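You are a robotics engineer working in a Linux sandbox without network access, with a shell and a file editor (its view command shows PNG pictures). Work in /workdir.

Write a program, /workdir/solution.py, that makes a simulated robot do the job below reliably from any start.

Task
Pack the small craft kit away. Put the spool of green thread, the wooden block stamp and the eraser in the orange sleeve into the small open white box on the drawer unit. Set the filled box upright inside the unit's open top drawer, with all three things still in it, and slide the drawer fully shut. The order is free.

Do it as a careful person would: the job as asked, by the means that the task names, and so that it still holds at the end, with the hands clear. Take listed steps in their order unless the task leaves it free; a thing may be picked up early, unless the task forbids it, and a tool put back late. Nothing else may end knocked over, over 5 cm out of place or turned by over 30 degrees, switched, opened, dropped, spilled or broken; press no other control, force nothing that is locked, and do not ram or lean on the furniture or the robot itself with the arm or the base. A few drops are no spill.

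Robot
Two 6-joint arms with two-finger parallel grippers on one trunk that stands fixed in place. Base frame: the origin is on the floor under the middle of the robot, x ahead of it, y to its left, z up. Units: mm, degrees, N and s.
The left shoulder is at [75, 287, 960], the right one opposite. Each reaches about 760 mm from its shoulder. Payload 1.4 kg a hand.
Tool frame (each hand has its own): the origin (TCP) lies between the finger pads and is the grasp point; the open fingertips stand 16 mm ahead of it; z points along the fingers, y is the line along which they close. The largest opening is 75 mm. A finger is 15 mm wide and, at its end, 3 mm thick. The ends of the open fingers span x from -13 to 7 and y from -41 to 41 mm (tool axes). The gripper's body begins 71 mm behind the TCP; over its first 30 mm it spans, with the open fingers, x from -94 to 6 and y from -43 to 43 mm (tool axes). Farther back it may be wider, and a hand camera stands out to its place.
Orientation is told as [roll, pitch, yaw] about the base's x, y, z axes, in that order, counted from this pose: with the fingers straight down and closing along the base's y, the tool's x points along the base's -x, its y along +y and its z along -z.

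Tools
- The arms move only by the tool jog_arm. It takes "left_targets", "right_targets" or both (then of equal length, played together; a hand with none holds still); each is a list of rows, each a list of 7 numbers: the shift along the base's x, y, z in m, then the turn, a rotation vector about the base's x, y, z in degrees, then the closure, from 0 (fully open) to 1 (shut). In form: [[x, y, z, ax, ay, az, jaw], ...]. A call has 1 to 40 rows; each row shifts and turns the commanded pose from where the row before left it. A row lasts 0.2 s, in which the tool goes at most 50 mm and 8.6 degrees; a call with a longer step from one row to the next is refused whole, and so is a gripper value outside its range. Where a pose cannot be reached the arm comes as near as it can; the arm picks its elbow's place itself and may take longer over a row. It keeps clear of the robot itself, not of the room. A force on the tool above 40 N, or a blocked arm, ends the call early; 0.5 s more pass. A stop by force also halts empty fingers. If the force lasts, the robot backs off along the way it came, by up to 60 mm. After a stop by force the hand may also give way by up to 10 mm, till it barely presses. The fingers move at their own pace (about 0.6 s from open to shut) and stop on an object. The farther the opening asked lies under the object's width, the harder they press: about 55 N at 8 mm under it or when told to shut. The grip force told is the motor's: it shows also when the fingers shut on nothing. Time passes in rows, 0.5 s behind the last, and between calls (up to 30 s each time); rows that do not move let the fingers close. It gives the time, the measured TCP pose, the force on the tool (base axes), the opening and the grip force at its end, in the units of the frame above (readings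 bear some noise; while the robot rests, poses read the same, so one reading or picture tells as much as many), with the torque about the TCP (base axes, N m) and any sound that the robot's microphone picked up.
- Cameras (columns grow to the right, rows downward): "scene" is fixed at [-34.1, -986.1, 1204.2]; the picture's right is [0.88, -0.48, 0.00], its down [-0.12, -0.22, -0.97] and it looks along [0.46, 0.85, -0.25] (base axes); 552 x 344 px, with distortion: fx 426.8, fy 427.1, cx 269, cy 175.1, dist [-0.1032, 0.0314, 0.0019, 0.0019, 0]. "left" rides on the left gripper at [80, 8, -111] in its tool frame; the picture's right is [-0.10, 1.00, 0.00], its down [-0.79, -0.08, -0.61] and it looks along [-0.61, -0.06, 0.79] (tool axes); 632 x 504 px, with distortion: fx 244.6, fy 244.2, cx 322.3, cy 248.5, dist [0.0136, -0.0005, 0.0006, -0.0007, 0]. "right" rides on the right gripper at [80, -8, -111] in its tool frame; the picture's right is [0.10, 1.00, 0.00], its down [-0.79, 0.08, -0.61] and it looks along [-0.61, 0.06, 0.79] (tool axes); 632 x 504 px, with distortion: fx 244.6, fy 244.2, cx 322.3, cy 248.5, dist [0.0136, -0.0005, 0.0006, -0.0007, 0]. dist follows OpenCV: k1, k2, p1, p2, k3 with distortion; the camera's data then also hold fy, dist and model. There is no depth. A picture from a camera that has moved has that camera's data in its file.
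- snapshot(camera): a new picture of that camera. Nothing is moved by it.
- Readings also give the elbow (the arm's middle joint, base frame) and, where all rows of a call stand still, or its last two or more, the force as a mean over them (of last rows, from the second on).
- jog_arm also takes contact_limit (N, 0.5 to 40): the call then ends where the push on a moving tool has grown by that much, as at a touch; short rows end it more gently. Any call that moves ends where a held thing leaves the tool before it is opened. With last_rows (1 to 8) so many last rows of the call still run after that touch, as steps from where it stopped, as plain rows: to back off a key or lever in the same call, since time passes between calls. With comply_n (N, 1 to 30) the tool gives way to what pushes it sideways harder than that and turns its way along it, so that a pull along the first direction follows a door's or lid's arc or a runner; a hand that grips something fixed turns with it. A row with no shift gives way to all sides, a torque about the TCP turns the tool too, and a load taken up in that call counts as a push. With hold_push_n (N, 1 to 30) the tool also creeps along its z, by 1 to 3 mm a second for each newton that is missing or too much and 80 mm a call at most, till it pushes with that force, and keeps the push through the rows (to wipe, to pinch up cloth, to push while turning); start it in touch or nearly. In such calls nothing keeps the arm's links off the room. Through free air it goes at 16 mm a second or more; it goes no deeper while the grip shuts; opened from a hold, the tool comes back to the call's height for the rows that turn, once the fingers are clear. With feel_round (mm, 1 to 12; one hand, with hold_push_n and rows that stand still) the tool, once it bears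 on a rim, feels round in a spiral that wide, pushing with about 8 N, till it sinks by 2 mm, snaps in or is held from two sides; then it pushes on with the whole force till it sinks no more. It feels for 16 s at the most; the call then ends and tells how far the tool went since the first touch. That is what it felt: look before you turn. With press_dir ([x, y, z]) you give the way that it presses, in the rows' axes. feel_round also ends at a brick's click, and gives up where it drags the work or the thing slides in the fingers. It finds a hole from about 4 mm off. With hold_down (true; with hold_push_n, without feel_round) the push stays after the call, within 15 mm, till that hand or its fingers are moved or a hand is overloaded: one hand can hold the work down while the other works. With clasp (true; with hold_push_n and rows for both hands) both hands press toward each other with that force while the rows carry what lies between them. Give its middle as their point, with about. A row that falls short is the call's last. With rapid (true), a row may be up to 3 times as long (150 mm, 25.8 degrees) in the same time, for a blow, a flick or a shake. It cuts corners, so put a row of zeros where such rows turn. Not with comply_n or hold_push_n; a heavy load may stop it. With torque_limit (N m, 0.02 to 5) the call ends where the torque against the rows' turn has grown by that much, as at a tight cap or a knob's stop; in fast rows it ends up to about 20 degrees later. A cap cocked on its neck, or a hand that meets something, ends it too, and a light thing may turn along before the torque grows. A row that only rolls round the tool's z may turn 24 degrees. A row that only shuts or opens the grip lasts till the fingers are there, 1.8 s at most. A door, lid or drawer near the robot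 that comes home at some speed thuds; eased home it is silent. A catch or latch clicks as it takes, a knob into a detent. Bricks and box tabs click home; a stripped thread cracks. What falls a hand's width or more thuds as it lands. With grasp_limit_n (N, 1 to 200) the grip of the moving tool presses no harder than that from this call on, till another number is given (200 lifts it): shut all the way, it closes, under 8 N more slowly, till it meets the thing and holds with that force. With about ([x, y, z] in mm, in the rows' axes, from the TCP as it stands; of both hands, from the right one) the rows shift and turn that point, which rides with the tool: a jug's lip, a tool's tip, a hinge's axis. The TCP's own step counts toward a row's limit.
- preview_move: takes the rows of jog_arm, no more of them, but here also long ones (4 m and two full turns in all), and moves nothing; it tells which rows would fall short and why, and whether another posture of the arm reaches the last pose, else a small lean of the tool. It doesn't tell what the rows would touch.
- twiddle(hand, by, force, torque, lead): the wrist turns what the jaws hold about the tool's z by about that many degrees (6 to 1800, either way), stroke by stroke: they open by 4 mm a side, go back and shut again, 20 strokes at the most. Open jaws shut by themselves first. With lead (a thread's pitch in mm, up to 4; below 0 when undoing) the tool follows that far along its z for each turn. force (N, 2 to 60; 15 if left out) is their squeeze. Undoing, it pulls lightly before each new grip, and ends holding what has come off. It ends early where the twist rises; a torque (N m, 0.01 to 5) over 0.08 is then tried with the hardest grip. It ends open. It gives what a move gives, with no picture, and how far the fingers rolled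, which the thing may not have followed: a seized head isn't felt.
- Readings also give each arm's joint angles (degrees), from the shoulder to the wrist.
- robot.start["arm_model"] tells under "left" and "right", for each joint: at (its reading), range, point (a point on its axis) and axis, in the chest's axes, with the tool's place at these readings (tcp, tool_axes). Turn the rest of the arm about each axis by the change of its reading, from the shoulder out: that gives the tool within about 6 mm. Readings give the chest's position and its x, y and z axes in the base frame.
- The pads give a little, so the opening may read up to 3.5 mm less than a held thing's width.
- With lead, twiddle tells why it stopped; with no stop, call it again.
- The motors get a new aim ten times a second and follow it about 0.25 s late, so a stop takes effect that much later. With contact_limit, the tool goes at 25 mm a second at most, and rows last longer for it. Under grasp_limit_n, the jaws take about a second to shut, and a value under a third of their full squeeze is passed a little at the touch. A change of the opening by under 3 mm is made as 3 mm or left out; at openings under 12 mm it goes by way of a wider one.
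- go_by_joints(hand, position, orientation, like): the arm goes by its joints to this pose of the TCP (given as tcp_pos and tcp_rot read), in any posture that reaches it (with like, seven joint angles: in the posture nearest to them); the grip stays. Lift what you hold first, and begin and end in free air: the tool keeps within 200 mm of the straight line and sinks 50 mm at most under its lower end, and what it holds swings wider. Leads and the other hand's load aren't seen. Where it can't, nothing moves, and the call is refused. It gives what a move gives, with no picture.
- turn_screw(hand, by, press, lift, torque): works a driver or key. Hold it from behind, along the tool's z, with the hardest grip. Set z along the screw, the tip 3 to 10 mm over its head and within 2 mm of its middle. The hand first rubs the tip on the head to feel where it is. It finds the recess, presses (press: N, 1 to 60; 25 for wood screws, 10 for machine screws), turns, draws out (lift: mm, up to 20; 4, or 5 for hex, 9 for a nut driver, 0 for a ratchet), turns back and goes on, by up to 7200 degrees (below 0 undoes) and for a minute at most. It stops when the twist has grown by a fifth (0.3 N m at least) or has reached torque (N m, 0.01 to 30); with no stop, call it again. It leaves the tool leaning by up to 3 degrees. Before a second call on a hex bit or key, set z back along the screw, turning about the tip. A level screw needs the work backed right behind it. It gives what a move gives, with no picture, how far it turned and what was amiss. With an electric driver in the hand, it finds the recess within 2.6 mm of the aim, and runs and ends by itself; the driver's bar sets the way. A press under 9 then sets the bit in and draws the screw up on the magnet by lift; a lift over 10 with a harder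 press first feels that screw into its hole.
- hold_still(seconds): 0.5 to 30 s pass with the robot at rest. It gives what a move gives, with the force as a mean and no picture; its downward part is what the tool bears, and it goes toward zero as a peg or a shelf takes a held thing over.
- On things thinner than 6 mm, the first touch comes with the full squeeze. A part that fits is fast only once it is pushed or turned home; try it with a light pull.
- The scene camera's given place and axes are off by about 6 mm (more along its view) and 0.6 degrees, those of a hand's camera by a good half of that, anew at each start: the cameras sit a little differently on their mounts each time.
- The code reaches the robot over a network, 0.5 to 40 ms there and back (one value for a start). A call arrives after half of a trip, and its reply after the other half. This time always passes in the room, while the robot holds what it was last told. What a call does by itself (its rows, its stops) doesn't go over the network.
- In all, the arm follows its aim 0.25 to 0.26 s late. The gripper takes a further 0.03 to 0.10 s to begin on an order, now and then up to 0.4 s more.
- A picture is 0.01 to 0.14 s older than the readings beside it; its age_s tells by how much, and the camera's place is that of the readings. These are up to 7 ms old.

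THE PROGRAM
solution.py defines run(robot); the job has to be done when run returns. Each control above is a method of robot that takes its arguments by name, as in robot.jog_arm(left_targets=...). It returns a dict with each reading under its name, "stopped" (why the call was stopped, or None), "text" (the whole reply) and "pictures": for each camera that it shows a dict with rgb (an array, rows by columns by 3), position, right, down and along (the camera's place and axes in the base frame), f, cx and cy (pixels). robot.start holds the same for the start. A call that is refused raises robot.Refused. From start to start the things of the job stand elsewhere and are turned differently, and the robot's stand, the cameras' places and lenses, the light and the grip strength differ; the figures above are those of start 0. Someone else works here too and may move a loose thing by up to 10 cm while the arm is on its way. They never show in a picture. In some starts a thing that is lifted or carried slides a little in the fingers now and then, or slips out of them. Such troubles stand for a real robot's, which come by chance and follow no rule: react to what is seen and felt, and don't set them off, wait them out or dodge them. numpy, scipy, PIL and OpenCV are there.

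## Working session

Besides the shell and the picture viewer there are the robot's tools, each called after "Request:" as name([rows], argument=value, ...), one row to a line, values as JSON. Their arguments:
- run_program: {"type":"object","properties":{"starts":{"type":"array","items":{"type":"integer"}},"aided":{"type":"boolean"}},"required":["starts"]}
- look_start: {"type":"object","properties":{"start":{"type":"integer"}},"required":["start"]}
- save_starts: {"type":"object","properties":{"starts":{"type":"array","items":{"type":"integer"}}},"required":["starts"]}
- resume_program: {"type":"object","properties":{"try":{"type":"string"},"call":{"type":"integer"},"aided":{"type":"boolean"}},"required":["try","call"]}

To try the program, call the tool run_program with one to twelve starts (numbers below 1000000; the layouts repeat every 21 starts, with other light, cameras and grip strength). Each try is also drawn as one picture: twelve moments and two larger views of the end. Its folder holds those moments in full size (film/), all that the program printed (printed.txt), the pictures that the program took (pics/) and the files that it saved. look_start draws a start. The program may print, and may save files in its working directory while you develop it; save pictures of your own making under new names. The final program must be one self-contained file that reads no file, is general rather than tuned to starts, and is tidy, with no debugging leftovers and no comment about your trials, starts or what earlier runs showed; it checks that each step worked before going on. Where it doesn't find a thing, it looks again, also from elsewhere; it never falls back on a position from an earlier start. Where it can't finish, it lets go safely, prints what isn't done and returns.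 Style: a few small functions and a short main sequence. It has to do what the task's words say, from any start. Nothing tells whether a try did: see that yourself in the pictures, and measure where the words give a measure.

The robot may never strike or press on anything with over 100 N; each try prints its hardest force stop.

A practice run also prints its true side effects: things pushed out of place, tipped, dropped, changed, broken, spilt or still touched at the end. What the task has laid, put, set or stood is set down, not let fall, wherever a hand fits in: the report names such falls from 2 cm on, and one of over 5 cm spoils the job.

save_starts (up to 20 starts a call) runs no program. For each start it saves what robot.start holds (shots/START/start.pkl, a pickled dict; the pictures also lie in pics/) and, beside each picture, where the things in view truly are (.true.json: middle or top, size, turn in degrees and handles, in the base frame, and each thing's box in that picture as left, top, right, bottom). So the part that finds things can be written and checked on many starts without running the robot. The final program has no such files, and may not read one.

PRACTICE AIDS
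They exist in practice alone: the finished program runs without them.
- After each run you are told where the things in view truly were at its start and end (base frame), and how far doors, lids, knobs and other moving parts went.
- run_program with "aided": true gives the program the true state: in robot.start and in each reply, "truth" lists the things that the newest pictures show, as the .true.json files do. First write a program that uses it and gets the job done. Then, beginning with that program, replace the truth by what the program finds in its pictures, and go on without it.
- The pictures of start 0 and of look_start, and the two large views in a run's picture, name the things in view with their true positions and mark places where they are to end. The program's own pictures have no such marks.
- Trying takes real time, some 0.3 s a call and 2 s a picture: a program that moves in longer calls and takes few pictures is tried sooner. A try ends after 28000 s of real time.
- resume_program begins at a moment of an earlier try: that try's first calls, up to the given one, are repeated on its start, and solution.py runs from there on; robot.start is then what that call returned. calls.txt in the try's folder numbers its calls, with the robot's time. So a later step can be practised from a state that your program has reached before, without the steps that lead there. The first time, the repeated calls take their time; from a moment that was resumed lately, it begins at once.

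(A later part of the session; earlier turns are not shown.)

```bash
cd /workdir && cat parts/p1_*.py parts/p2_*.py
```

```text
"""Pack the craft kit: fill the box, set it in the drawer and shut the drawer.

Lengths are in mm, angles in degrees, poses are 4 x 4 matrices. Unless said otherwise they
are in the frame of the drawer unit: origin in the middle of the top's front edge, x into
the unit, z up. The arm's readings are too rough to grasp by, so each picture of a hand's
camera is matched with the edges of the unit and of the things, which tells where the hand is.
"""
from collections import namedtuple

import cv2
import numpy as np
from scipy.ndimage import map_coordinates
from scipy.optimize import least_squares
from scipy.spatial.transform import Rotation

RNG = np.random.default_rng(0)
UP = (0, 0, 1)
GREEN, ORANGE, WOOD, BLUISH, PALE = range(5)
TOP_HEIGHT = 780                     # of the unit's top above the floor of the room
DRAWER_FLOOR, BOX_FLOOR, BOX_RIM = -131, 3, 45
ROUGH = 8                            # the doubt of a thing's pose until a hand's camera has seen it well


class Trouble(Exception):
    """A step did not work."""


# ---------------------------------------------------------------- poses and shapes

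def rigid(turn, shift):
    """Poses from rotation matrices and shifts, which are broadcast against each other."""
    turn, shift = np.asarray(turn, float), np.asarray(shift, float)
    out = np.zeros(np.broadcast_shapes(turn.shape[:-2], shift.shape[:-1]) + (4, 4))
    out[..., :3, :3], out[..., :3, 3], out[..., 3, 3] = turn, shift, 1
    return out


def turned(vector):
    vector = np.asarray(vector, float)
    turn = Rotation.from_rotvec(vector.reshape(-1, 3), degrees=True)
    return turn.as_matrix().reshape(vector.shape + (3,))


def level(x=0, y=0, z=0, yaw=0):
    x, y, z, yaw = np.broadcast_arrays(x, y, z, yaw)
    return rigid(turned(yaw[..., None] * np.array(UP)), np.stack([x, y, z], -1))


def nudged(pose, step):
    """The pose shifted by step[:3] and turned about its own origin by step[3:]."""
    step = np.asarray(step, float)
    return rigid(turned(step[..., 3:]) @ pose[..., :3, :3], pose[..., :3, 3] + step[..., :3])


def turn_about(pivot, vector):
    return rigid(turned(vector), pivot) @ level(*-pivot)


def squared(pose, pivot):
    """The pose without its lean: the axis that is nearest to upright is made so."""
    up = np.argmax(abs(pose[2, :3]))
    lean = np.cross(pose[:3, up] * np.sign(pose[2, up]), UP)
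    return turn_about(pivot, np.degrees(lean) / np.sinc(np.arcsin(np.linalg.norm(lean)) / np.pi)) @ pose


def inverse(pose):
    back = np.swapaxes(pose[..., :3, :3], -1, -2)
    return rigid(back, -(back @ pose[..., :3, 3:])[..., 0])


def moved(pose, points):
    return points @ np.swapaxes(pose[..., :3, :3], -1, -2) + pose[..., None, :3, 3]


def bearing(way):
    return np.degrees(np.arctan2(way[..., 1], way[..., 0]))


def wrapped(angle):
    return (angle + 180) % 360 - 180


def step_between(a, b):
    turn = Rotation.from_matrix(b[:3, :3] @ a[:3, :3].T).as_rotvec(degrees=True)
    return np.r_[b[:3, 3] - a[:3, 3], turn]


def grid(*axes):
    return [a.ravel() for a in np.meshgrid(*axes, indexing="ij")]


def rounded(length, width, radius=0, centre=0):
    """The corners of a rectangle's outline, anticlockwise."""
    corners = []
    for k, (sx, sy) in enumerate([(1, 1), (-1, 1), (-1, -1), (1, -1)]):
        for a in np.radians(90 * k + np.array([11, 34, 56, 79] if radius else [0])):
            corners.append([centre + sx * (length / 2 - radius) + radius * np.cos(a),
                            sy * (width / 2 - radius) + radius * np.sin(a)])
    return np.array(corners)


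class Shape:
    """A rigid body's edges, coloured spots and solid blocks, in its own frame."""

    def __init__(self, step, *blocks):
        self.step, self.blocks = step, np.array(blocks, float).reshape(-1, 2, 3)
        self.edges = np.zeros((0, 13))      # point, direction, two face normals, smooth
        self.spots = np.zeros((0, 7))       # point, normal, colour

    def along(self, a, b):
        count = max(1, round(np.linalg.norm(np.subtract(b, a)) / self.step))
        return np.linspace(a, b, 2 * count + 1)[1::2]

    def line(self, a, b, face=UP, other=None, smooth=False):
        way = np.subtract(b, a) / np.linalg.norm(np.subtract(b, a))
        other = face if other is None else other
        self.edges = np.r_[self.edges, [[*p, *way, *face, *other, smooth] for p in self.along(a, b)]]

    def paint(self, points, face, colour):
        self.spots = np.r_[self.spots, [[*p, *face, colour] for p in points]]

    def prism(self, outline, low, high, colour, ends=(1, 1)):
        """Upright walls round an outline; ends tells whether the lower and upper face are bare."""
        sides = np.roll(outline, -1, 0) - outline
        faces = np.cross(np.c_[sides, 0 * sides[:, 0]], UP) / np.hypot(*sides.T)[:, None]
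        for k, (a, b) in enumerate(zip(outline, outline + sides)):
            self.line([*a, low], [*b, low], faces[k], (0, 0, -ends[0]))
            self.line([*a, high], [*b, high], faces[k], (0, 0, ends[1]))
            self.line([*a, low], [*a, high], faces[k], faces[k - 1], faces[k] @ faces[k - 1] > .7)
            for z in self.along([low], [high])[::2, 0]:
                self.paint(self.along([*a, z], [*b, z])[::2], faces[k], colour)

    def lid(self, outline, z, colour, up=1):
        points = [[*(outline.mean(0) * (1 - k) + c * k), z] for k in (.4, .8)
                  for c in (outline + np.roll(outline, 1, 0)) / 2]
        self.paint(points + [[*(outline.mean(0) * .2 + c * .8), z] for c in outline[::2]], (0, 0, up), colour)


def make_unit():
    unit = Shape(12, [(0, -200, -780), (420, 200, 0)])
    for s in (1, -1):
        unit.line((0, 200.5 * s, 0), (420, 200.5 * s, 0), UP, (0, s, 0))
        unit.line((0, 181.5 * s, 0), (420, 181.5 * s, 0))
        unit.line((0, 200 * s, 0), (0, 200 * s, -120), (-1, 0, 0), (0, s, 0))
    unit.line((-.5, -200, 0), (-.5, 200, 0), UP, (-1, 0, 0))
    unit.line((420, -200, 0), (420, 200, 0))
    unit.line((0, -182, -19), (0, 182, -19), (-1, 0, 0))
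    return unit


def make_drawer():
    """The drawer as it stands when shut: front, handle, walls and floor."""
    drawer = Shape(12, [(0, -180, -140), (19, 180, -22)], [(-45, -70, -90), (0, 70, -72)],
                   [(0, 160, -140), (380, 166, -50)], [(0, -166, -140), (380, -160, -50)],
                   [(0, -166, -140), (380, 166, DRAWER_FLOOR)])
    for s in (1, -1):
        drawer.line((19, 161.5 * s, -50), (330, 161.5 * s, -50))
        drawer.line((19, 161 * s, -130), (330, 161 * s, -130), (0, -s, 0))
        drawer.line((0, 178 * s, -22), (0, 178 * s, -130), (-1, 0, 0), (0, s, 0))
    for x in (0, 15.5):
        drawer.line((x, -178, -22), (x, 178, -22))
    drawer.line((19, -160, -130), (19, 160, -130), (1, 0, 0))
    return drawer


def make_box():
    box = Shape(7, [(62, -50, -22.5), (65, 50, 22.5)], [(-65, -50, -22.5), (-62, 50, 22.5)],
                [(-65, 47, -22.5), (65, 50, 22.5)], [(-65, -50, -22.5), (65, -47, 22.5)],
                [(-65, -50, -22.5), (65, 50, -19.5)])
    box.prism(rounded(128, 98.5, 10), -22.5, 22.5, BLUISH)
    outside = box.edges
    box.prism(rounded(124, 94, 8)[::-1], -19.5, 22.5, BLUISH)
    box.edges = outside
    box.lid(rounded(124, 94, 30), -19.5, BLUISH)
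    return box


def make_eraser():
    eraser = Shape(4, [(-31, -11, -6), (31, 11, 6)])
    for outline, colour in (rounded(38, 22.4, 0, -11.5), ORANGE), (rounded(23, 22, 0, 19), PALE):
        eraser.prism(outline, -6, 5.7, colour)
        eraser.lid(outline, 5.7, colour)
        eraser.lid(outline, -6, colour, -1)
    eraser.spots = eraser.spots[abs(eraser.spots[:, 3]) < .5]
    eraser.edges = eraser.edges[(abs(eraser.edges[:, 0] - 7.5) > .1) | (eraser.edges[:, 6] > -.5)]
    return eraser


def make_stamp():
    stamp = Shape(4, [(-27, -16, -13.5), (27, 16, 13.5)])
    stamp.prism(rounded(53.5, 31.5), -11, 13.5, WOOD)
    stamp.lid(rounded(54, 32), 13.5, WOOD)
    return stamp


def make_spool():
    spool = Shape(4, [(-14, -14, -21.5), (14, 14, 21.5)])
    spool.prism(rounded(26, 26, 13), -14, 14, GREEN, (0, 0))
    spool.edges = spool.edges[spool.edges[:, 5] != 0]
    for s in (1, -1):
        spool.prism(rounded(28, 28, 14), 19.8 * s - 1.4, 19.8 * s + 1.4, WOOD, (s < 0, s > 0))
    spool.spots = spool.spots[spool.spots[:, 6] == GREEN]
    for s in (1, -1):
        spool.lid(rounded(28, 28, 14)[::3], 21.5 * s, WOOD, s)
    return spool


class Body:
    """A shape and where it is believed to be. A loose one has a colour and ways to rest."""

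    def __init__(self, name, shape, pose=None, colour=None, rests=()):
        self.name, self.shape, self.pose, self.colour = name, shape, pose, colour
        self.size = np.ptp(shape.blocks.reshape(-1, 3), axis=0) if len(shape.blocks) else None
        self.rests = [rigid(turned(r), (0, 0, abs(turned(r)[2]) @ self.size / 2)) for r in rests]
        self.doubt = ROUGH                  # how far the pose may be off
        self.inside = None                  # an item's pose in the box's frame, once it is in there
        self.seen = 0                       # what share of it the last picture showed there

    def height(self, pose=None):
        return abs((self.pose if pose is None else pose)[..., 2, :3]) @ self.size

    def bottom(self):
        return self.pose[2, 3] - self.height() / 2


# ---------------------------------------------------------------- seeing

TONES = np.float32([[1 / 3, 1 / 3, 1 / 3], [.5, 0, -.5], [-.25, .5, -.25]]).T     # light, warm, green


def ramp(value, low, high):
    return np.clip((value - low) / (high - low), 0, 1)


def hidden(points, eye, blocks):
    """Whether blocks stand between points (poses, n, 3) and the eye (poses, 3)."""
    points = np.ascontiguousarray(np.moveaxis(points, -1, 0), np.float32)
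    way = 1 / (np.float32(eye.T[..., None]) - points + np.float32(1.3e-3))
    out = np.zeros(way.shape[1:], bool)
    for low, high in np.float32(blocks[..., None, None]):
        a, b = (low + 1 - points) * way, (high - 1 - points) * way
        enter, leave = np.minimum(a, b).max(0), np.maximum(a, b).min(0)
        out |= (enter < leave) & (leave > 0) & (enter < 1)
    return out


class Picture:
    """A picture's thin edges by direction and its colour classes, to match shapes with."""

    def __init__(self, data):
        self.data = data
        self.told = rigid(np.array([data["right"], data["down"], data["along"]]).T, data["position"])
        rgb = cv2.GaussianBlur(np.asarray(data["rgb"], np.float32), (0, 0), .7)
        self.tones = np.log(rgb + 10) @ TONES
        self.free = np.ones(rgb.shape[:2], bool)
        self.find_edges(1.7 * np.log(rgb + 100) @ TONES)
        self.balance(np.zeros((0, 3)))

    def find_edges(self, tones):
        dx, dy = (cv2.Sobel(tones, -1, k, 1 - k, scale=1 / 8) for k in (1, 0))
        ky, kx = np.mgrid[-6:7, -6:7]
        ways = [(np.float32(np.cos(a)), np.float32(np.sin(a))) for a in np.arange(12) * np.pi / 12]
        slopes = []
        for c, s in ways:
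            kernel = np.exp(-2 * (kx * c + ky * s) ** 2 - .1 * (ky * c - kx * s) ** 2)
            slope = cv2.filter2D(dx * c + dy * s, -1, kernel / kernel.sum())
            slopes.append(np.sqrt(np.einsum("ijk,ijk->ij", slope, slope)))
        self.slopes = np.array(slopes)
        floor, best = 2.2 * np.median(self.slopes[:, ::4, ::4]) + .001, self.slopes.max(0)
        y, x = np.indices(best.shape, np.float32)
        edges = []
        for (c, s), slope in zip(ways, slopes):
            a, b, far_a, far_b = (cv2.remap(slope, x + t * c, y + t * s, 1) for t in (1, -1, 2.5, -2.5))
            edges.append((slope >= np.maximum(a, b)) & (slope > .9 * best)
                         & (slope > 1.25 * np.minimum(far_a, far_b) + floor))
        self.to_edge = np.array([cv2.distanceTransform(np.uint8(~e), cv2.DIST_L2, 5) for e in edges])

    def balance(self, white):
        """Classify the colours, taking the points white (camera frame) to be neutral."""
        x, y, seen = self.cells(white)
        sample = self.tones[y[seen], x[seen]] if seen.sum() > 40 else self.tones[self.tones[..., 0] > 4.4]
        neutral = np.median(sample, 0) if len(sample) else np.array([5, 0, 0])
        light, warm, green = np.moveaxis(self.tones - np.float32(neutral), -1, 0)
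        self.colours = np.array([
            ramp(green - warm / 4, .035, .065) * ramp(warm, -.12, -.06),
            ramp(warm - 4 * green, .22, .3),
            ramp(warm - green, .025, .055) * ramp(warm - 4 * green, .29, .22),
            ramp(warm - green, -.006, -.02) * ramp(green, .05, .03) * ramp(light, -1.7, -1.4),
            ramp(abs(warm), .15, .08) * ramp(light, -1.6, -1.2)])

    def pixels(self, points):
        data = self.data
        k1, k2, p1, p2 = data["dist"][:4]
        depth = np.maximum(points[..., 2], 1)
        x, y = points[..., 0] / depth, points[..., 1] / depth
        r2 = np.minimum(x * x + y * y, 4)
        gain = 1 + k1 * r2 + k2 * r2 * r2 + 2 * p1 * y + 2 * p2 * x
        return data["f"] * (x * gain + p2 * r2) + data["cx"], data["fy"] * (y * gain + p1 * r2) + data["cy"]

    def rays(self, colour):
        """The lines of sight to the pixels of a colour, in the camera's frame."""
        y, x = np.nonzero((self.colours[colour] > .6) & self.free)
        keep = RNG.permutation(len(x))[:20000]
        data = self.data
        flat = np.c_[(x[keep] - data["cx"]) / data["f"], (y[keep] - data["cy"]) / data["fy"]]
        return np.c_[flat / (1 + data["dist"][0] * (flat ** 2).sum(1))[:, None], np.ones(len(flat))]

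    def cover(self, mask, points):
        corners = np.transpose(self.pixels(points[points[:, 2] > 10])).clip(-2000, 2000)
        if len(corners):
            cv2.fillConvexPoly(mask, cv2.convexHull(np.int32(corners + .5)), 1)

    def cells(self, points):
        rows, columns = self.free.shape
        x, y = self.pixels(points)
        seen = (points[..., 2] > 15) & (x > 2) & (x < columns - 3) & (y > 2) & (y < rows - 3)
        x, y = (np.where(seen, v + .5, 0).astype(int) for v in (x, y))
        return x, y, seen & self.free[y, x]

    def view(self, marks, poses, eye, screens):
        """Where a shape's edges or spots lie in the picture at these poses, and whether they show."""
        relative = inverse(eye) @ poses
        points = moved(relative, marks[:, :3])
        x, y, seen = self.cells(points)
        own_eye = inverse(relative)[:, :3, 3]
        faces, least = [marks[:, 6:9], marks[:, 9:12]], 0
        if marks.shape[1] == 7:
            faces, least = [marks[:, 3:6]], .15 * np.linalg.norm(own_eye, axis=1)[:, None]
        facing = sum(own_eye @ f.T > (marks[:, :3] * f).sum(1) + least for f in faces)
        facing = (facing == 1) | ((facing == 2) & (marks[:, -1] == 0))
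        seen &= facing
        for blocks, pose in screens:
            frame = np.eye(4)[None] if pose is None else inverse(pose) @ poses
            seen &= ~hidden(moved(frame, marks[:, :3]), moved(frame, own_eye[:, None])[:, 0], blocks)
        return points, x, y, seen, facing

    @staticmethod
    def normals(edges, points, turn):
        """The edges' normals in the picture, as angles and as twelfths, and how fully they show."""
        way = edges[:, 3:6] @ np.swapaxes(turn, -1, -2)
        flat = way[..., :2] * points[..., 2:] - points[..., :2] * way[..., 2:]
        angle = np.arctan2(flat[..., 0], -flat[..., 1])
        broadside = np.hypot(flat[..., 0], flat[..., 1]) / np.maximum(points[..., 2], 1)
        return angle, np.rint(angle * 12 / np.pi).astype(int) % 12, np.minimum(1.6 * broadside, 1)

    def edge_match(self, edges, poses, eye, screens, reach):
        points, x, y, seen, facing = self.view(edges, poses, eye, screens)
        _, way, weight = self.normals(edges, points, (inverse(eye) @ poses)[:, :3, :3])
        return np.exp(-.5 * (self.to_edge[way, y, x] / reach) ** 2) * seen * weight, seen * weight, facing * weight

    def colour_match(self, spots, poses, eye, screens):
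        _, x, y, seen, facing = self.view(spots, poses, eye, screens)
        return self.colours[spots[:, 6].astype(int), y, x] * seen, seen, facing

    def score(self, shape, poses, eye, screens, reach):
        match, seen, _ = self.edge_match(shape.edges, poses, eye, screens, reach)
        colour, shown, _ = self.colour_match(shape.spots, poses, eye, screens)
        return (match - .3 * seen).sum(1) + (colour - .5 * shown) @ np.where(shape.spots[:, 6] == BLUISH, .3, 1)

    def pairs(self, edges, pose, eye, screens, reach):
        """Edge points that have an edge of the picture near them, with that edge's line."""
        points, _, _, seen, _ = self.view(edges, pose[None], eye, screens)
        edges, points = edges[seen[0]], points[seen]
        angle, way, _ = self.normals(edges, points, (inverse(eye) @ pose)[:3, :3])
        (x, y), c, s = self.pixels(points), np.cos(angle), np.sin(angle)
        steps = np.arange(-reach, reach + .01, .25)[:, None]
        where = [way + 0 * steps, y + steps * s, x + steps * c]
        on_edge = map_coordinates(self.to_edge, where, order=1, cval=9) < 1.2
        slope = map_coordinates(self.slopes, where, order=1) * on_edge * np.exp(-(steps / 6) ** 2)
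        weight = slope ** 2 * (abs(steps - steps[slope.argmax(0), 0]) <= 1)
        offset = (weight * steps).sum(0) / (weight.sum(0) + 1e-12)
        return np.c_[edges[:, :3], c, s, x * c + y * s + offset][slope.max(0, initial=0) > 0]


def climb(score, pose, doubt, reaches, count=250):
    """The best scoring pose near this one, by drawing ever nearer round the best of each round."""
    mean, spread = np.zeros(6), np.eye(6)
    for reach in reaches:
        steps = RNG.multivariate_normal(mean, spread, count)
        value = score(nudged(pose, steps * doubt), reach) - (steps ** 2 * (np.array(doubt) > 0)).sum(1)
        best = steps[np.argsort(-value)[:count // 12]]
        mean, spread = best.mean(0), 1.6 * np.cov(best.T) + 4e-4 * np.eye(6)
    return nudged(pose, mean * doubt)


def screens_of(body, bodies):
    """What may hide parts of a body: its own blocks, if it is hollow, and the other bodies."""
    own = [(body.shape.blocks, None)] if len(body.shape.blocks) > 1 else []
    return own + [(b.shape.blocks, b.pose) for b in bodies if b is not body]


def refine(picture, mount, bodies, poses, priors, doubts):
    """Fit the poses of the tool and of the bodies together to the edges, each held by its prior."""
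    doubts = np.array(doubts, float)
    free = doubts > 0
    steps = np.array([step_between(prior, pose) for prior, pose in zip(priors, poses)]) / np.where(free, doubts, 1)

    def posed(values):
        steps[free] = values
        return nudged(np.array(priors), steps * doubts)

    def misfit(values):
        tool, *places = posed(values)
        out = [values]
        for place, pair in zip(inverse(tool @ mount) @ places, pairs):
            x, y = picture.pixels(moved(place, pair[:, :3]))
            out.append(np.arctan(x * pair[:, 3] + y * pair[:, 4] - pair[:, 5]) * .6)
        return np.concatenate(out)

    screens = [screens_of(body, bodies) for body in bodies]
    for reach in (3, 2, 2):
        pairs = [picture.pairs(body.shape.edges, pose, poses[0] @ mount, screen, reach)
                 for body, pose, screen in zip(bodies, poses[1:], screens)]
        poses = posed(least_squares(misfit, steps[free], max_nfev=8).x)
    return poses
```

```bash
cd /workdir && cat parts/p3_*.py
```

```text
# ---------------------------------------------------------------- the arms

SAFE_HEIGHT = 62                     # all that travels stays this far above the unit's top
PINCH = np.array([-2, 0, 6])         # the middle of the pads, in the tool's frame
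LENS = np.array([80, 0, -111])       # and about where the camera is
EMPTY = 1.2                          # fingers that shut farther than this hold nothing
SAG = 10                             # how far a soft arm may sink once it moves
WIDE_DOUBT = np.repeat([11, 3.3], 3)  # of a hand's pose by the readings alone
LONGEST = 510                        # from shoulder to wrist, just short of a straight arm
JOINT_MIDDLE, JOINT_RANGE = np.array([(0, 0, 0, 13.8, 0, 0), (150, 115, 150, 86, 70, 114)])
PLAY = np.array([.17, .7, .25, .33, .33, .22])       # how far friction keeps each joint behind its aim
FINGER = np.array([(16, -5, 5, 3), (0, -19, 7, 5.5), (-14, -36, 7, 8.5), (-30, -56, 7, 15),
                   (-41, -94, 7, 20), (-55, -94, 7, 24), (-72, -94, 7, 23)])   # z, front, rear, thickness
OUTLINE = [[(5, -41.2, 16.5), (7, -42.3, -4.1), (7, -52.2, -32.1), (7, -60.8, -52)],
           [(5, 40.5, 16.2), (7, 44.9, -14.5), (7, 57.7, -44.8), (7, 60.4, -52.8), (7, 60.6, -69.7)],
           [(-2, -37.8, 16), (-19, -38.3, 0), (-56, -42.8, -30.3)],
           [(-2, 37.7, 16), (-19, 37.9, 0), (-52, 41.2, -27.4)],
           [(7, -16, -75.6), (7, 1, -75.6)], [(7, 7, -65.5), (7, 24, -65.5)],
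           [(7, -59.9, -65.3), (7, -37.9, -80.1)],
           [(7, 59.5, -72.9), (7, 42.9, -85.3)]]       # of the open left hand, as its camera sees it


def hand(heading, tilt, place=(0, 0, 0), roll=0):
    """A tool pose whose fingers lean by tilt from straight down toward the heading."""
    lean = turned(np.multiply.outer(tilt, (0, -1, 0)))
    turn = (level(yaw=heading)[..., :3, :3] @ lean @ level(yaw=roll)[..., :3, :3]) * (-1, 1, -1)
    return rigid(turn, place)


def finger_points(gap, side):
    z, front, rear, thick = FINGER.T
    edges = [np.c_[x, side * (gap / 2 + t), z] for x in (front, rear) for t in (0 * thick, thick)]
    return np.concatenate([np.linspace(a, b, int(np.linalg.norm(b - a) / 10) + 1, endpoint=False)
                           for edge in edges for a, b in zip(edge, edge[1:])])


def hand_balls(gap, side):
    """Balls (x, y, z, radius) that cover the hand, its camera and the wrist."""
    fingers = np.r_[finger_points(gap, 1), finger_points(gap, -1)]
    body = [(x, y, -76, 8) for x in (-90, -44, 3) for y in (-43, -15, 15, 43)]
    camera = [(x, 8 * side + y, z, 5) for x, z in [(72, -117), (88, -105), (84, -133), (100, -121)]
              for y in (-13, 0, 13)] + [(x, 0, -115, 12) for x in (10, 30, 50)]
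    wrist = [(-44, 0, -110, 36), (-44, 0, -166, 55), (-44, 0, -240, 55)]
    return np.r_[np.c_[fingers, 0 * fingers[:, 0]], body, camera, wrist]


class Arm:
    """One arm. Its poses are true ones: the readings put right by what the last picture showed."""

    def __init__(self, robot, name, base):
        self.robot, self.name, self.base = robot, name, base
        self.side = 1 if name == "left" else -1
        self.shoulder = np.array([60., 300 * self.side, 960])
        self.foot = moved(base, self.shoulder[None])[0]
        self.error_turn, self.error_shift, self.sighted_at = np.eye(3), np.zeros(3), None
        self.jaw, self.mount, self.lead, self.trail = 0., None, np.zeros(6), []
        self.load, self.grip, self.taken_at, self.clicked = None, None, None, False
        self.take(robot.start)

    def take(self, reply):
        turn = Rotation.from_euler("xyz", reply[self.name + "_tcp_rot"], degrees=True).as_matrix()
        self.reading = rigid(turn * (-1, 1, -1), reply[self.name + "_tcp_pos"])
        self.gap, self.force = reply[self.name + "_finger_gap"], np.array(reply[self.name + "_contact_force"])

    def wrist(self, reading):
        return reading[..., :3, 3] - reading[..., :3, :3] @ (44, 0, 166.3) - self.shoulder

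    def error(self, reading):
        swing = level(yaw=bearing(self.wrist(reading)))[..., :3, :3]
        return swing @ self.error_turn @ np.swapaxes(swing, -1, -2)

    @property
    def pose(self):
        turn = self.error(self.reading) @ self.reading[:3, :3]
        return self.base @ rigid(turn, self.reading[:3, 3] + self.error_shift)

    def correct(self, pose):
        pose = inverse(self.base) @ pose
        swing = level(yaw=bearing(self.wrist(self.reading)))[:3, :3]
        self.error_turn = swing.T @ pose[:3, :3] @ self.reading[:3, :3].T @ swing
        self.error_shift, self.sighted_at = pose[:3, 3] - self.reading[:3, 3], self.reading

    def doubt(self):
        """How far the pose may be off, which grows with the way gone since the last picture."""
        if self.sighted_at is None:
            return WIDE_DOUBT
        step = step_between(self.sighted_at, self.reading)
        way = min(np.linalg.norm(step[:3]) / 400 + np.linalg.norm(step[3:]) / 90, 1)
        return np.repeat([1.7 + 3.3 * way, .4 + way], 3)

    def reading_for(self, pose):
        pose = inverse(self.base) @ pose
        turn = np.swapaxes(self.error(pose), -1, -2) @ pose[..., :3, :3]
        return rigid(turn, pose[..., :3, 3] - self.error_shift)

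    def joints(self, reading):
        """The six joint angles at these readings, and the distance from shoulder to wrist."""
        wrist = self.wrist(reading)
        local = level(yaw=-bearing(wrist))[..., :3, :3] @ reading[..., :3, :3]
        pitch = np.arctan2(local[..., 0, 2], local[..., 2, 2]) % (2 * np.pi)
        out = np.hypot(wrist[..., 0], wrist[..., 1]) - 20 - 74 * np.sin(pitch)
        up = wrist[..., 2] - 74 * np.cos(pitch)
        length = np.hypot(out, up)
        bend = np.arccos(np.clip((length ** 2 - 264 ** 2 - 252.2 ** 2) / (2 * 264 * 252.2), -1, 1))
        lift = np.arctan2(out, up) - np.arctan2(252.2 * np.sin(bend), 264 + 252.2 * np.cos(bend))
        roll = np.arctan2(local[..., 1, 0], local[..., 1, 1])
        angles = [lift, bend, pitch - lift - bend, -np.arcsin(local[..., 1, 2].clip(-1, 1)), roll]
        return np.stack([bearing(wrist), *np.degrees(angles)], -1), length

    def reading_at(self, angles):
        pitches = np.cumsum(angles[1:4])
        turn = turned((0, 0, angles[0])) @ turned((0, pitches[2], 0)) @ turned((angles[4], 0, 0)) @ turned((0, 0, angles[5]))
        out, up = np.sin(np.radians([pitches, pitches + 90])) @ (264, 252.2, 74)
        return rigid(turn, self.shoulder + turned((0, 0, angles[0])) @ (20 + out, 0, up) + turn @ (44, 0, 166.3))

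    def slack(self, pose):
        """How far within the arm's reach the poses are, roughly in mm."""
        angles, length = self.joints(self.reading_for(pose))
        return np.minimum(LONGEST - length, 3 * (JOINT_RANGE - abs(angles - JOINT_MIDDLE)).min(-1))

    def within_reach(self, pose):
        """The reading for a pose, drawn in toward the shoulder if it is too far out."""
        reading = self.reading_for(pose)
        for _ in range(3):
            out = self.wrist(reading) * (1, 1, 0)
            reading[:3, 3] -= out / np.linalg.norm(out) * max(self.joints(reading)[1] - LONGEST - 2, 0)
        return reading

    def balls(self, gap=None):
        balls = hand_balls(self.gap if gap is None else gap, self.side)
        return balls if self.load is None else np.r_[balls, thing_balls(self.load, self.grip)]

    def load_set_down(self):
        """The pose that the load would take on a level floor, where it swivels between the pads."""
        return squared(self.pose @ self.grip, moved(self.pose, PINCH[None])[0])

    def raised(self, pose, balls=None):
        balls = self.balls() if balls is None else balls
        lowest = (pose[..., 2, :3] @ balls[:, :3].T - balls[:, 3]).min(-1) + pose[..., 2, 3]
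        return level(z=np.maximum(SAFE_HEIGHT + SAG * (self.load is not None) - lowest, 0)) @ pose

    def jog(self, rows, **options):
        """Play rows of shifts and turns. Tells why it stopped, if it did."""
        self.trail += list(rows)
        for first in range(0, len(rows), 40):
            part = [[*map(float, row[:3] / 1000), *map(float, row[3:]), self.jaw] for row in rows[first:first + 40]]
            reply = self.robot.jog_arm(**{self.name + "_targets": part}, **options)
            self.take(reply)
            self.clicked |= "click" in reply["text"]
            if reply["stopped"]:
                return reply["stopped"]

    def follow(self, poses, pace=26, **options):
        """Move through poses, with each joint's aim led by its play in the way that it turns."""
        way = [self.reading]
        for reading in map(self.within_reach, poses):
            step = step_between(way[-1], reading)
            count = int(max(np.linalg.norm(step[:3]) / pace, np.linalg.norm(step[3:]) * 5 / pace)) + 1
            way += list(nudged(way[-1], np.linspace(0, step, count + 1)[1:]))
        angles, aims = self.joints(np.array(way))[0], []
        for now, turn in zip(angles, np.diff(angles, axis=0, prepend=angles[:1])):
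            self.lead = np.clip(self.lead + 10 * turn, -PLAY, PLAY)
            aims.append(self.reading_at(now + self.lead))
        return self.jog([step_between(a, b) for a, b in zip(aims, aims[1:])], **options)

    def go(self, poses, pace=26):
        stopped = self.follow(poses, pace if self.load is None else min(pace, 22))
        if stopped:
            raise Trouble(f"the {self.name} arm stopped: {stopped}")

    def settle(self, pose, close=2, tries=3):
        """The soft joints miss their aim, so ask again for what is missing."""
        for _ in range(tries):
            step = step_between(self.reading, self.within_reach(pose))
            if np.linalg.norm(step * (1, 1, .6, 1, 1, 1)) > close:
                self.go([pose], 12)

    def upright_way(self, pose):
        rise = pose[2, 3] - self.pose[2, 3]
        return [level(z=-rise * k) @ pose for k in np.linspace(1, 0, int(abs(rise) / 20) + 2)[1:]]

    def lower(self, pose, spare=8):
        """Go straight down to a pose, or to a touch within spare of it; from an earlier touch, go back."""
        self.trail, lead = [], self.lead
        for most_by_friction in (np.inf, 20, 10):
            if 3 < self.pose[2, 3] - pose[2, 3] < most_by_friction:
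                self.go(self.upright_way(pose), 15)
        if self.pose[2, 3] - pose[2, 3] > spare:
            self.jog(-np.array(self.trail[::-1]))
            self.lead = lead
            raise Trouble(f"something is in the {self.name} hand's way")

    def rise(self):
        top = self.raised(self.pose)
        for _ in range(3):
            if top[2, 3] > self.pose[2, 3] + 12:
                self.go(self.upright_way(level(z=SAG) @ top), 20)

    def travel(self, pose, close=4):
        """Go above a pose at a safe height. The hand swings round by way of pointing outward."""
        self.rise()
        ends, headings = [self.pose, self.raised(pose)], []
        for end in ends:
            outward = bearing(end[:3, 3] - self.foot)
            headings.append(wrapped(bearing(end[:3, 2] - end[:3, 0]) - outward))
            headings[-1] += wrapped(outward - bearing(self.base[:3, 0]))
        first, last = (rigid(level(yaw=-h)[:3, :3] @ e[:3, :3], e[:3, 3]) for e, h in zip(ends, headings))
        step, swing = step_between(first, last), headings[1] - headings[0]
        count = int(max(np.linalg.norm(step[:3]) / 20, (np.linalg.norm(step[3:]) + abs(swing)) / 4)) + 1
        way = [self.raised(nudged(nudged(first, step * k), (0, 0, 0, 0, 0, headings[0] + swing * k)))
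               for k in np.linspace(0, 1, count + 1)[1:]]
        self.go([level(z=SAG) @ between for between in way[:-1]] + way[-1:])
        self.settle(ends[1], close, 2)

    def park(self):
        x, y, _ = self.reading[:3, 3]
        if x > 420 or y * self.side < 240:
            self.travel(self.base @ hand(0, 0, (290, 280 * self.side, 1016)), 30)

    def open(self, gap):
        jaw = float(1 - min(gap, 75) / 75)
        if jaw != self.jaw:
            self.jaw = jaw
            self.jog(np.zeros((3, 6)))

    def rest(self):
        self.take(self.robot.hold_still(seconds=.5))

    def snapshot(self):
        """A picture taken at rest, with the hand masked out. The first one tells how the camera sits."""
        self.rest()
        picture = Picture(self.robot.snapshot(camera=self.name)["pictures"][self.name])
        if self.mount is None:
            self.mount = self.find_mount(picture)
        mask = np.zeros(picture.free.shape, np.uint8)
        palm = np.array(grid((-94, 7), (-47, 47), (-66, -95))).T
        fingers = [finger_points(self.gap, s) for s in (1, -1)]
        for part in [palm] + [f[keep] for f in fingers for keep in (f[:, 2] >= -14, f[:, 2] <= -14)]:
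            picture.cover(mask, moved(inverse(self.mount), part))
        picture.free = cv2.dilate(mask, np.ones((7, 7))) == 0
        return picture

    def find_mount(self, picture):
        outline = Body("hand", Shape(2.5), np.eye(4))
        for line in OUTLINE:
            line = np.array(line) * (1, self.side, 1)
            for a, b in zip(line, line[1:]):
                outline.shape.line(a, b, (1, 0, 0))

        def score(mounts, reach):
            return picture.edge_match(outline.shape.edges, inverse(mounts), np.eye(4), [], reach)[0].sum(1)

        doubt = np.array([4, 2.5, 4, .3, .3, .3])
        told = inverse(self.reading) @ picture.told
        tries = np.array([climb(score, told, doubt, (9, 7, 5, 4, 3, 2, 2, 1.5, 1.5)) for _ in range(3)])
        poses = [tries[score(tries, 1.2).argmax()], outline.pose]
        return refine(picture, np.eye(4), [outline], poses, poses, [doubt / 2, 0 * doubt])[0]


def thing_balls(thing, pose):
    x, y, z = thing.size / 2
    underside = np.array(grid(np.arange(12 - x, x - 8, 18), np.arange(12 - y, y - 8, 18), [-z])).T
    points = moved(pose, np.r_[thing.shape.edges[::3, :3], underside])
    return np.c_[points, 0 * points[:, 0]]
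```

```bash
cd /workdir && cat parts/p4_*.py
```

```text
# ---------------------------------------------------------------- what is where

def pick_best(score, poses, doubt, reaches, count):
    """Climb from the best few poses that lie apart, and return the best result."""
    value = np.concatenate([score(poses[k:k + 3000], reaches[0]) for k in range(0, len(poses), 3000)])
    found = []
    while len(found) < count and np.isfinite(value.max()):
        start = poses[value.argmax()]
        found.append(climb(score, start, doubt, reaches, 150))
        apart = np.linalg.norm(poses[:, :3, 3] - start[:3, 3], axis=1) / doubt[0]
        value[apart + np.linalg.norm(poses[:, :3, 0] - start[:3, 0], axis=1) * 57 / doubt[5] < 4] = -np.inf
    return found[score(np.array(found), reaches[-1]).argmax()]


class Kit:
    """The unit, its drawer, the four things and the arms, kept up to date by pictures."""

    def __init__(self, robot):
        self.robot = robot
        self.unit, self.drawer = Body("unit", make_unit(), np.eye(4)), Body("drawer", make_drawer())
        flat, on_side = (0, 0, 0), (90, 0, 0)
        self.box = Body("box", make_box(), None, BLUISH, [flat])
        self.stamp = Body("stamp", make_stamp(), None, WOOD, [flat, on_side, (180, 0, 0)])
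        self.eraser = Body("eraser", make_eraser(), None, ORANGE, [flat, on_side])
        self.spool = Body("spool", make_spool(), None, GREEN, [flat, on_side])
        self.items = [self.stamp, self.eraser, self.spool]
        self.things = [self.box] + self.items
        self.arms, self.room, self.busy, self.tried = [], [], None, []

    def find_unit(self, data):
        """Search the room ahead of the robot for the unit and its open drawer in the scene picture."""
        picture = Picture(data)
        unit, drawer = self.unit.shape, self.drawer.shape

        def score(poses, reach, stride=1):
            total = 0
            for shape, at in (unit, poses), (drawer, poses @ self.drawer.pose):
                match, seen, _ = picture.edge_match(shape.edges[::stride], at, picture.told, [], reach)
                total = total + (match - .15 * seen).sum(1)
            return total

        self.drawer.pose = level(-240)
        x, y, yaw = grid(np.arange(330, 720, 14), np.arange(-500, 550, 14), np.arange(-60, 61, 5))
        poses = level(x, y, TOP_HEIGHT, yaw)
        rough = np.concatenate([score(poses[k:k + 3000], 3.5, 6) for k in range(0, len(poses), 3000)])
        pose = pick_best(score, poses[np.argsort(-rough)[:400]], (12, 12, 8, .4, .4, 3), (4, 3, 3, 2, 2, 1.5, 1.2, 1), 5)
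        base = inverse(level(*pose[:2, 3], TOP_HEIGHT, bearing(pose[:3, 0])))
        self.arms = [Arm(self.robot, name, base) for name in ("left", "right")]
        self.room = [Body("robot", Shape(1, [(-200, -430, 0), (164, 430, 922)]), base),
                     Body("desk and wall", Shape(1, [(-300, -900, -780), (600, -215, -15)],
                                                 [(-300, -900, -780), (600, -275, 120)],
                                                 [(-400, 400, -780), (600, 900, 900)]), np.eye(4))]
        eye = inverse(pose) @ picture.told
        self.drawer.pose = level(-self.find_opening(picture, eye, np.arange(150, 340, 2)))
        self.read_things(picture, eye, self.things)

    def find_opening(self, picture, eye, openings):
        poses = level(-openings)
        match, seen, _ = picture.edge_match(self.drawer.shape.edges, poses, eye, screens_of(self.drawer, [self.unit]), 1.5)
        across = self.drawer.shape.edges[:, 3] == 0
        value = (match - .3 * seen)[:, across].sum(1) + 8 * (abs(openings + self.drawer.pose[0, 3]) < 10)
        return openings[value.argmax()]

    def placed(self, *without):
        return [b for b in [self.unit, self.drawer] + self.things if b.pose is not None and b not in without]

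    def near_arm(self, body):
        place = np.zeros(2) if body.pose is None else body.pose[:2, 3]
        return min(self.arms, key=lambda arm: np.hypot(*(arm.foot[:2] - place)))

    def loose(self):
        return [item for item in self.items if item.pose is not None and item.inside is None]

    def missing(self):
        return [thing.name for thing in self.things if thing.pose is None]

    def stowed(self):
        return self.box.bottom() < DRAWER_FLOOR + 10

    def with_contents(self, thing):
        return [thing] + (self.packed() if thing is self.box else [])

    def packed(self):
        return [item for item in self.items if item.inside is not None]

    def shift(self, thing, pose):
        """Believe a thing to be at a new pose, or None for unknown; what is in the box goes with it."""
        thing.pose, thing.inside = pose, None
        if thing is not self.box and pose is not None and self.box.pose is not None:
            inside = inverse(self.box.pose) @ pose
            if (abs(inside[:3, 3]) < (60, 45, 22)).all():
                inside[2, 3] = max(inside[2, 3], BOX_FLOOR - BOX_RIM / 2 + thing.height(inside) / 2)
                thing.inside = inside
        for item in self.packed():
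            item.pose = None if self.box.pose is None else self.box.pose @ item.inside

    def quality(self, picture, eye, thing, pose, screens):
        """How well edges and colours agree with a pose (0 to 1), and what share of it is in view."""
        match, seen, facing = picture.edge_match(thing.shape.edges, pose[None], eye, screens, 1.5)
        colour, shown, _ = picture.colour_match(thing.shape.spots, pose[None], eye, screens)
        edges, kinds = match.sum() / (seen.sum() + 3), thing.shape.spots[:, 6]
        parts = [colour[0, shown[0] & (kinds == kind)] for kind in (GREEN, ORANGE, WOOD)]
        colour = min([(part.sum() + 1) / (len(part) + 2) for part in parts if len(part) > 2], default=edges - .1)
        return edges, colour, seen.sum() / max(facing.sum(), 1)

    def search(self, picture, eye, thing, score):
        """Try the thing wherever its colour shows on the top, in the drawer or in the box."""
        floors = [(level(210), 210, 200), (self.drawer.pose @ level(200, 0, DRAWER_FLOOR), 180, 160)]
        if thing is not self.box and self.box.pose is not None:
            floors = [(self.box.pose @ level(z=z - 19.5), 56, 41) for z in (0, 12, 27)] + floors * (thing.inside is None)
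        rays, poses = picture.rays(thing.colour) @ eye[:3, :3].T, []
        for floor, length, width in floors:
            for rest in thing.rests:
                span = (floor[2, 3] + rest[2, 3] - eye[2, 3]) / rays[:, 2]
                points = moved(inverse(floor), (eye[:3, 3] + rays * span[:, None])[span > 0])
                points = points[(abs(points[:, :2]) < (length, width)).all(1)]
                if len(points) >= 3 and eye[2, 3] > floor[2, 3] + 2 * rest[2, 3] + 15:
                    count = min(40 * len(points), 1500 if rest is thing.rests[0] else 600)
                    x, y = (points[RNG.integers(len(points), size=count), :2] + RNG.normal(0, 4, (count, 2))).T
                    poses.append(floor @ level(x, y, 0, RNG.uniform(0, 360, count)) @ rest)
        if poses:
            spread = thing.size.max() / 9
            return pick_best(score, np.concatenate(poses), (spread, spread, 0, 0, 0, 15), (4, 3, 2, 2, 1.5, 1.5), 3)

    def read_thing(self, picture, eye, thing):
        """Check a thing where it is believed to be; unless it clearly is there, look for it."""
        screens = screens_of(thing, self.placed(*self.with_contents(thing)))
        pose, (edges, colour, share), thing.seen = thing.pose, (0, 0, 1), 0

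        def score(poses, reach):
            usual = poses[:, 2, 2] > .9
            return picture.score(thing.shape, poses, eye, screens, reach) * np.where(usual, 1, .85)

        if pose is not None:
            _, first_colour, first_share = self.quality(picture, eye, thing, pose, screens)
            if first_share < .25:
                return
            pose = climb(score, pose, (4, 4, 0, 0, 0, 4), (4, 3, 2, 1.5, 1.5), 120)
            edges, colour, share = thing.report = self.quality(picture, eye, thing, pose, screens)
            thing.seen = share * (min(edges, colour) > .42 and edges + colour > 1.05 and share > .25)
        if (min(edges, colour) < .6 or thing.doubt == ROUGH) and (share > .5 or not thing.seen):
            other = self.search(picture, eye, thing, score)
            if other is not None and (pose is None or np.diff(score(np.array([pose, other]), 1.5))[0] > 4):
                new_edges, new_colour, new_share = thing.report = self.quality(picture, eye, thing, other, screens)
                if min(new_edges, new_colour) > .52 and new_share > (.65 if thing is self.box else .45):
                    pose, thing.seen, thing.doubt = other, new_share, ROUGH
        if thing.seen:
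            if thing is not self.eraser and thing.pose is not None and pose[:3, 0] @ thing.pose[:3, 0] < 0:
                pose = nudged(pose, (0, 0, 0, 0, 0, 180))
            self.shift(thing, pose)
        elif thing.pose is not None and first_share > .5 and max(first_colour, colour) < .3:
            if eye[2, 3] > thing.bottom() + thing.height():
                self.shift(thing, None)

    def read_things(self, picture, eye, things):
        x, y = grid(np.arange(10, 420, 15), np.arange(-175, 176, 15))
        white = np.r_[np.c_[x, y, 0 * x], moved(self.drawer.pose, np.c_[x / 2 + 30, y * .8, 0 * x + DRAWER_FLOOR])]
        for blocks, pose in screens_of(self.room[0], self.placed()):
            white = white[~hidden(moved(inverse(pose), white)[None], (inverse(pose) @ eye)[None, :3, 3], blocks)[0]]
        picture.balance(moved(inverse(eye), white))
        for thing in things:
            self.read_thing(picture, eye, thing)

    def locate_hand(self, picture, arm, bodies):
        """The tool's pose at which the edges of the resting bodies fall on those of the picture."""
        tool, edges = arm.pose, []
        for body in bodies:
            seen = picture.view(body.shape.edges, body.pose[None], tool @ arm.mount, screens_of(body, bodies))[3]
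            part = body.shape.edges[seen[0]][::1 if body.colour is None else 2]
            ways = (part[:, 3:12].reshape(-1, 3) @ body.pose[:3, :3].T).reshape(-1, 9)
            edges.append(np.c_[moved(body.pose, part[:, :3]), ways, part[:, 12]])

        def score(tools, reach, chance=.3):
            match, seen, _ = picture.edge_match(np.concatenate(edges), inverse(tools @ arm.mount), np.eye(4), [], reach)
            return (match - chance * seen).sum(1)

        doubt = arm.doubt()
        tries = [climb(score, tool, doubt, (6, 5, 4, 3, 2, 2, 1.5, 1.5), 300) for _ in range(2)]
        if arm.sighted_at is None or score(np.array(tries), 1.5, .5).max() < 0:
            wide = [climb(score, tool, WIDE_DOUBT, (12, 10, 8, 6, 5, 4, 3, 3, 2, 2, 1.5, 1.5), 300) for _ in range(4)]
            if score(np.array(wide), 1.5).max() > score(np.array(tries), 1.5).max() + 10:
                tries, doubt = wide, WIDE_DOUBT
        return tries[score(np.array(tries), 1.5).argmax()], doubt

    def read_grip(self, picture, arm):
        """Find how the load lies in the fingers, and mask it out."""
        thing = arm.load
        screens = screens_of(thing, [])

        def score(grips, reach):
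            return picture.score(thing.shape, grips, arm.mount, screens, reach)

        swivels = turn_about(PINCH, np.outer((0, 20, -20, 40, -40), (0, 1, 0)))
        grips = np.array([climb(score, start, (4, 2, 4, 2.5, 7, 2.5), (6, 5, 4, 3, 2, 2, 1.5, 1.5, 1.2), 200)
                          for start in swivels @ arm.grip])
        scores = score(grips, 1.5)
        grip = grips[scores.argmax() if scores.max() > 1.3 * scores[0] + 8 else 0]
        edges, colour, share = thing.report = self.quality(picture, arm.mount, thing, grip, screens)
        thing.seen = min(edges, colour) > .4
        if thing.seen:
            arm.grip = grip
        mask = np.zeros(picture.free.shape, np.uint8)
        picture.cover(mask, moved(inverse(arm.mount) @ arm.grip, thing.shape.edges[:, :3]))
        picture.free &= cv2.dilate(mask, np.ones((5, 5))) == 0

    def look(self, arm):
        """Take a picture with this hand, and put its pose and all that is in view right."""
        picture, carried = arm.snapshot(), []
        if arm.load is not None:
            carried = self.with_contents(arm.load)
            picture.balance(np.zeros((0, 3)))
            self.read_grip(picture, arm)
        priors = {body: body.pose for body in self.placed(*carried)}
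        insides = {item: item.inside for item in self.packed()}
        tool, doubt = self.locate_hand(picture, arm, [b for b in priors if b.colour is None or b.doubt < ROUGH])
        if carried:
            self.shift(arm.load, tool @ arm.grip)
        resting = [thing for thing in self.things if thing not in carried]
        self.read_things(picture, tool @ arm.mount, resting)
        priors.update({item: self.box.pose @ insides[item] for item in self.packed() if item in insides and self.box.seen})
        seen = [thing for thing in resting if thing.seen]
        bodies = [self.unit, self.drawer] + seen
        tool, _, self.drawer.pose, *poses = refine(
            picture, arm.mount, bodies, [tool] + [body.pose for body in bodies],
            [arm.pose, self.unit.pose, self.drawer.pose] + [priors[t] if t.doubt < ROUGH and t in priors else t.pose for t in seen],
            [doubt, np.zeros(6), np.eye(6)[0]] + [t.doubt * np.array([1, 1, 0, 0, 0, 1]) for t in seen])
        arm.correct(tool)
        for thing, pose in zip(seen, poses):
            self.shift(thing, pose)
            if thing.seen > .6 or thing.doubt < ROUGH:
                thing.doubt = 2.5
        if carried:
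            self.shift(arm.load, arm.pose @ arm.grip)
        return picture
```

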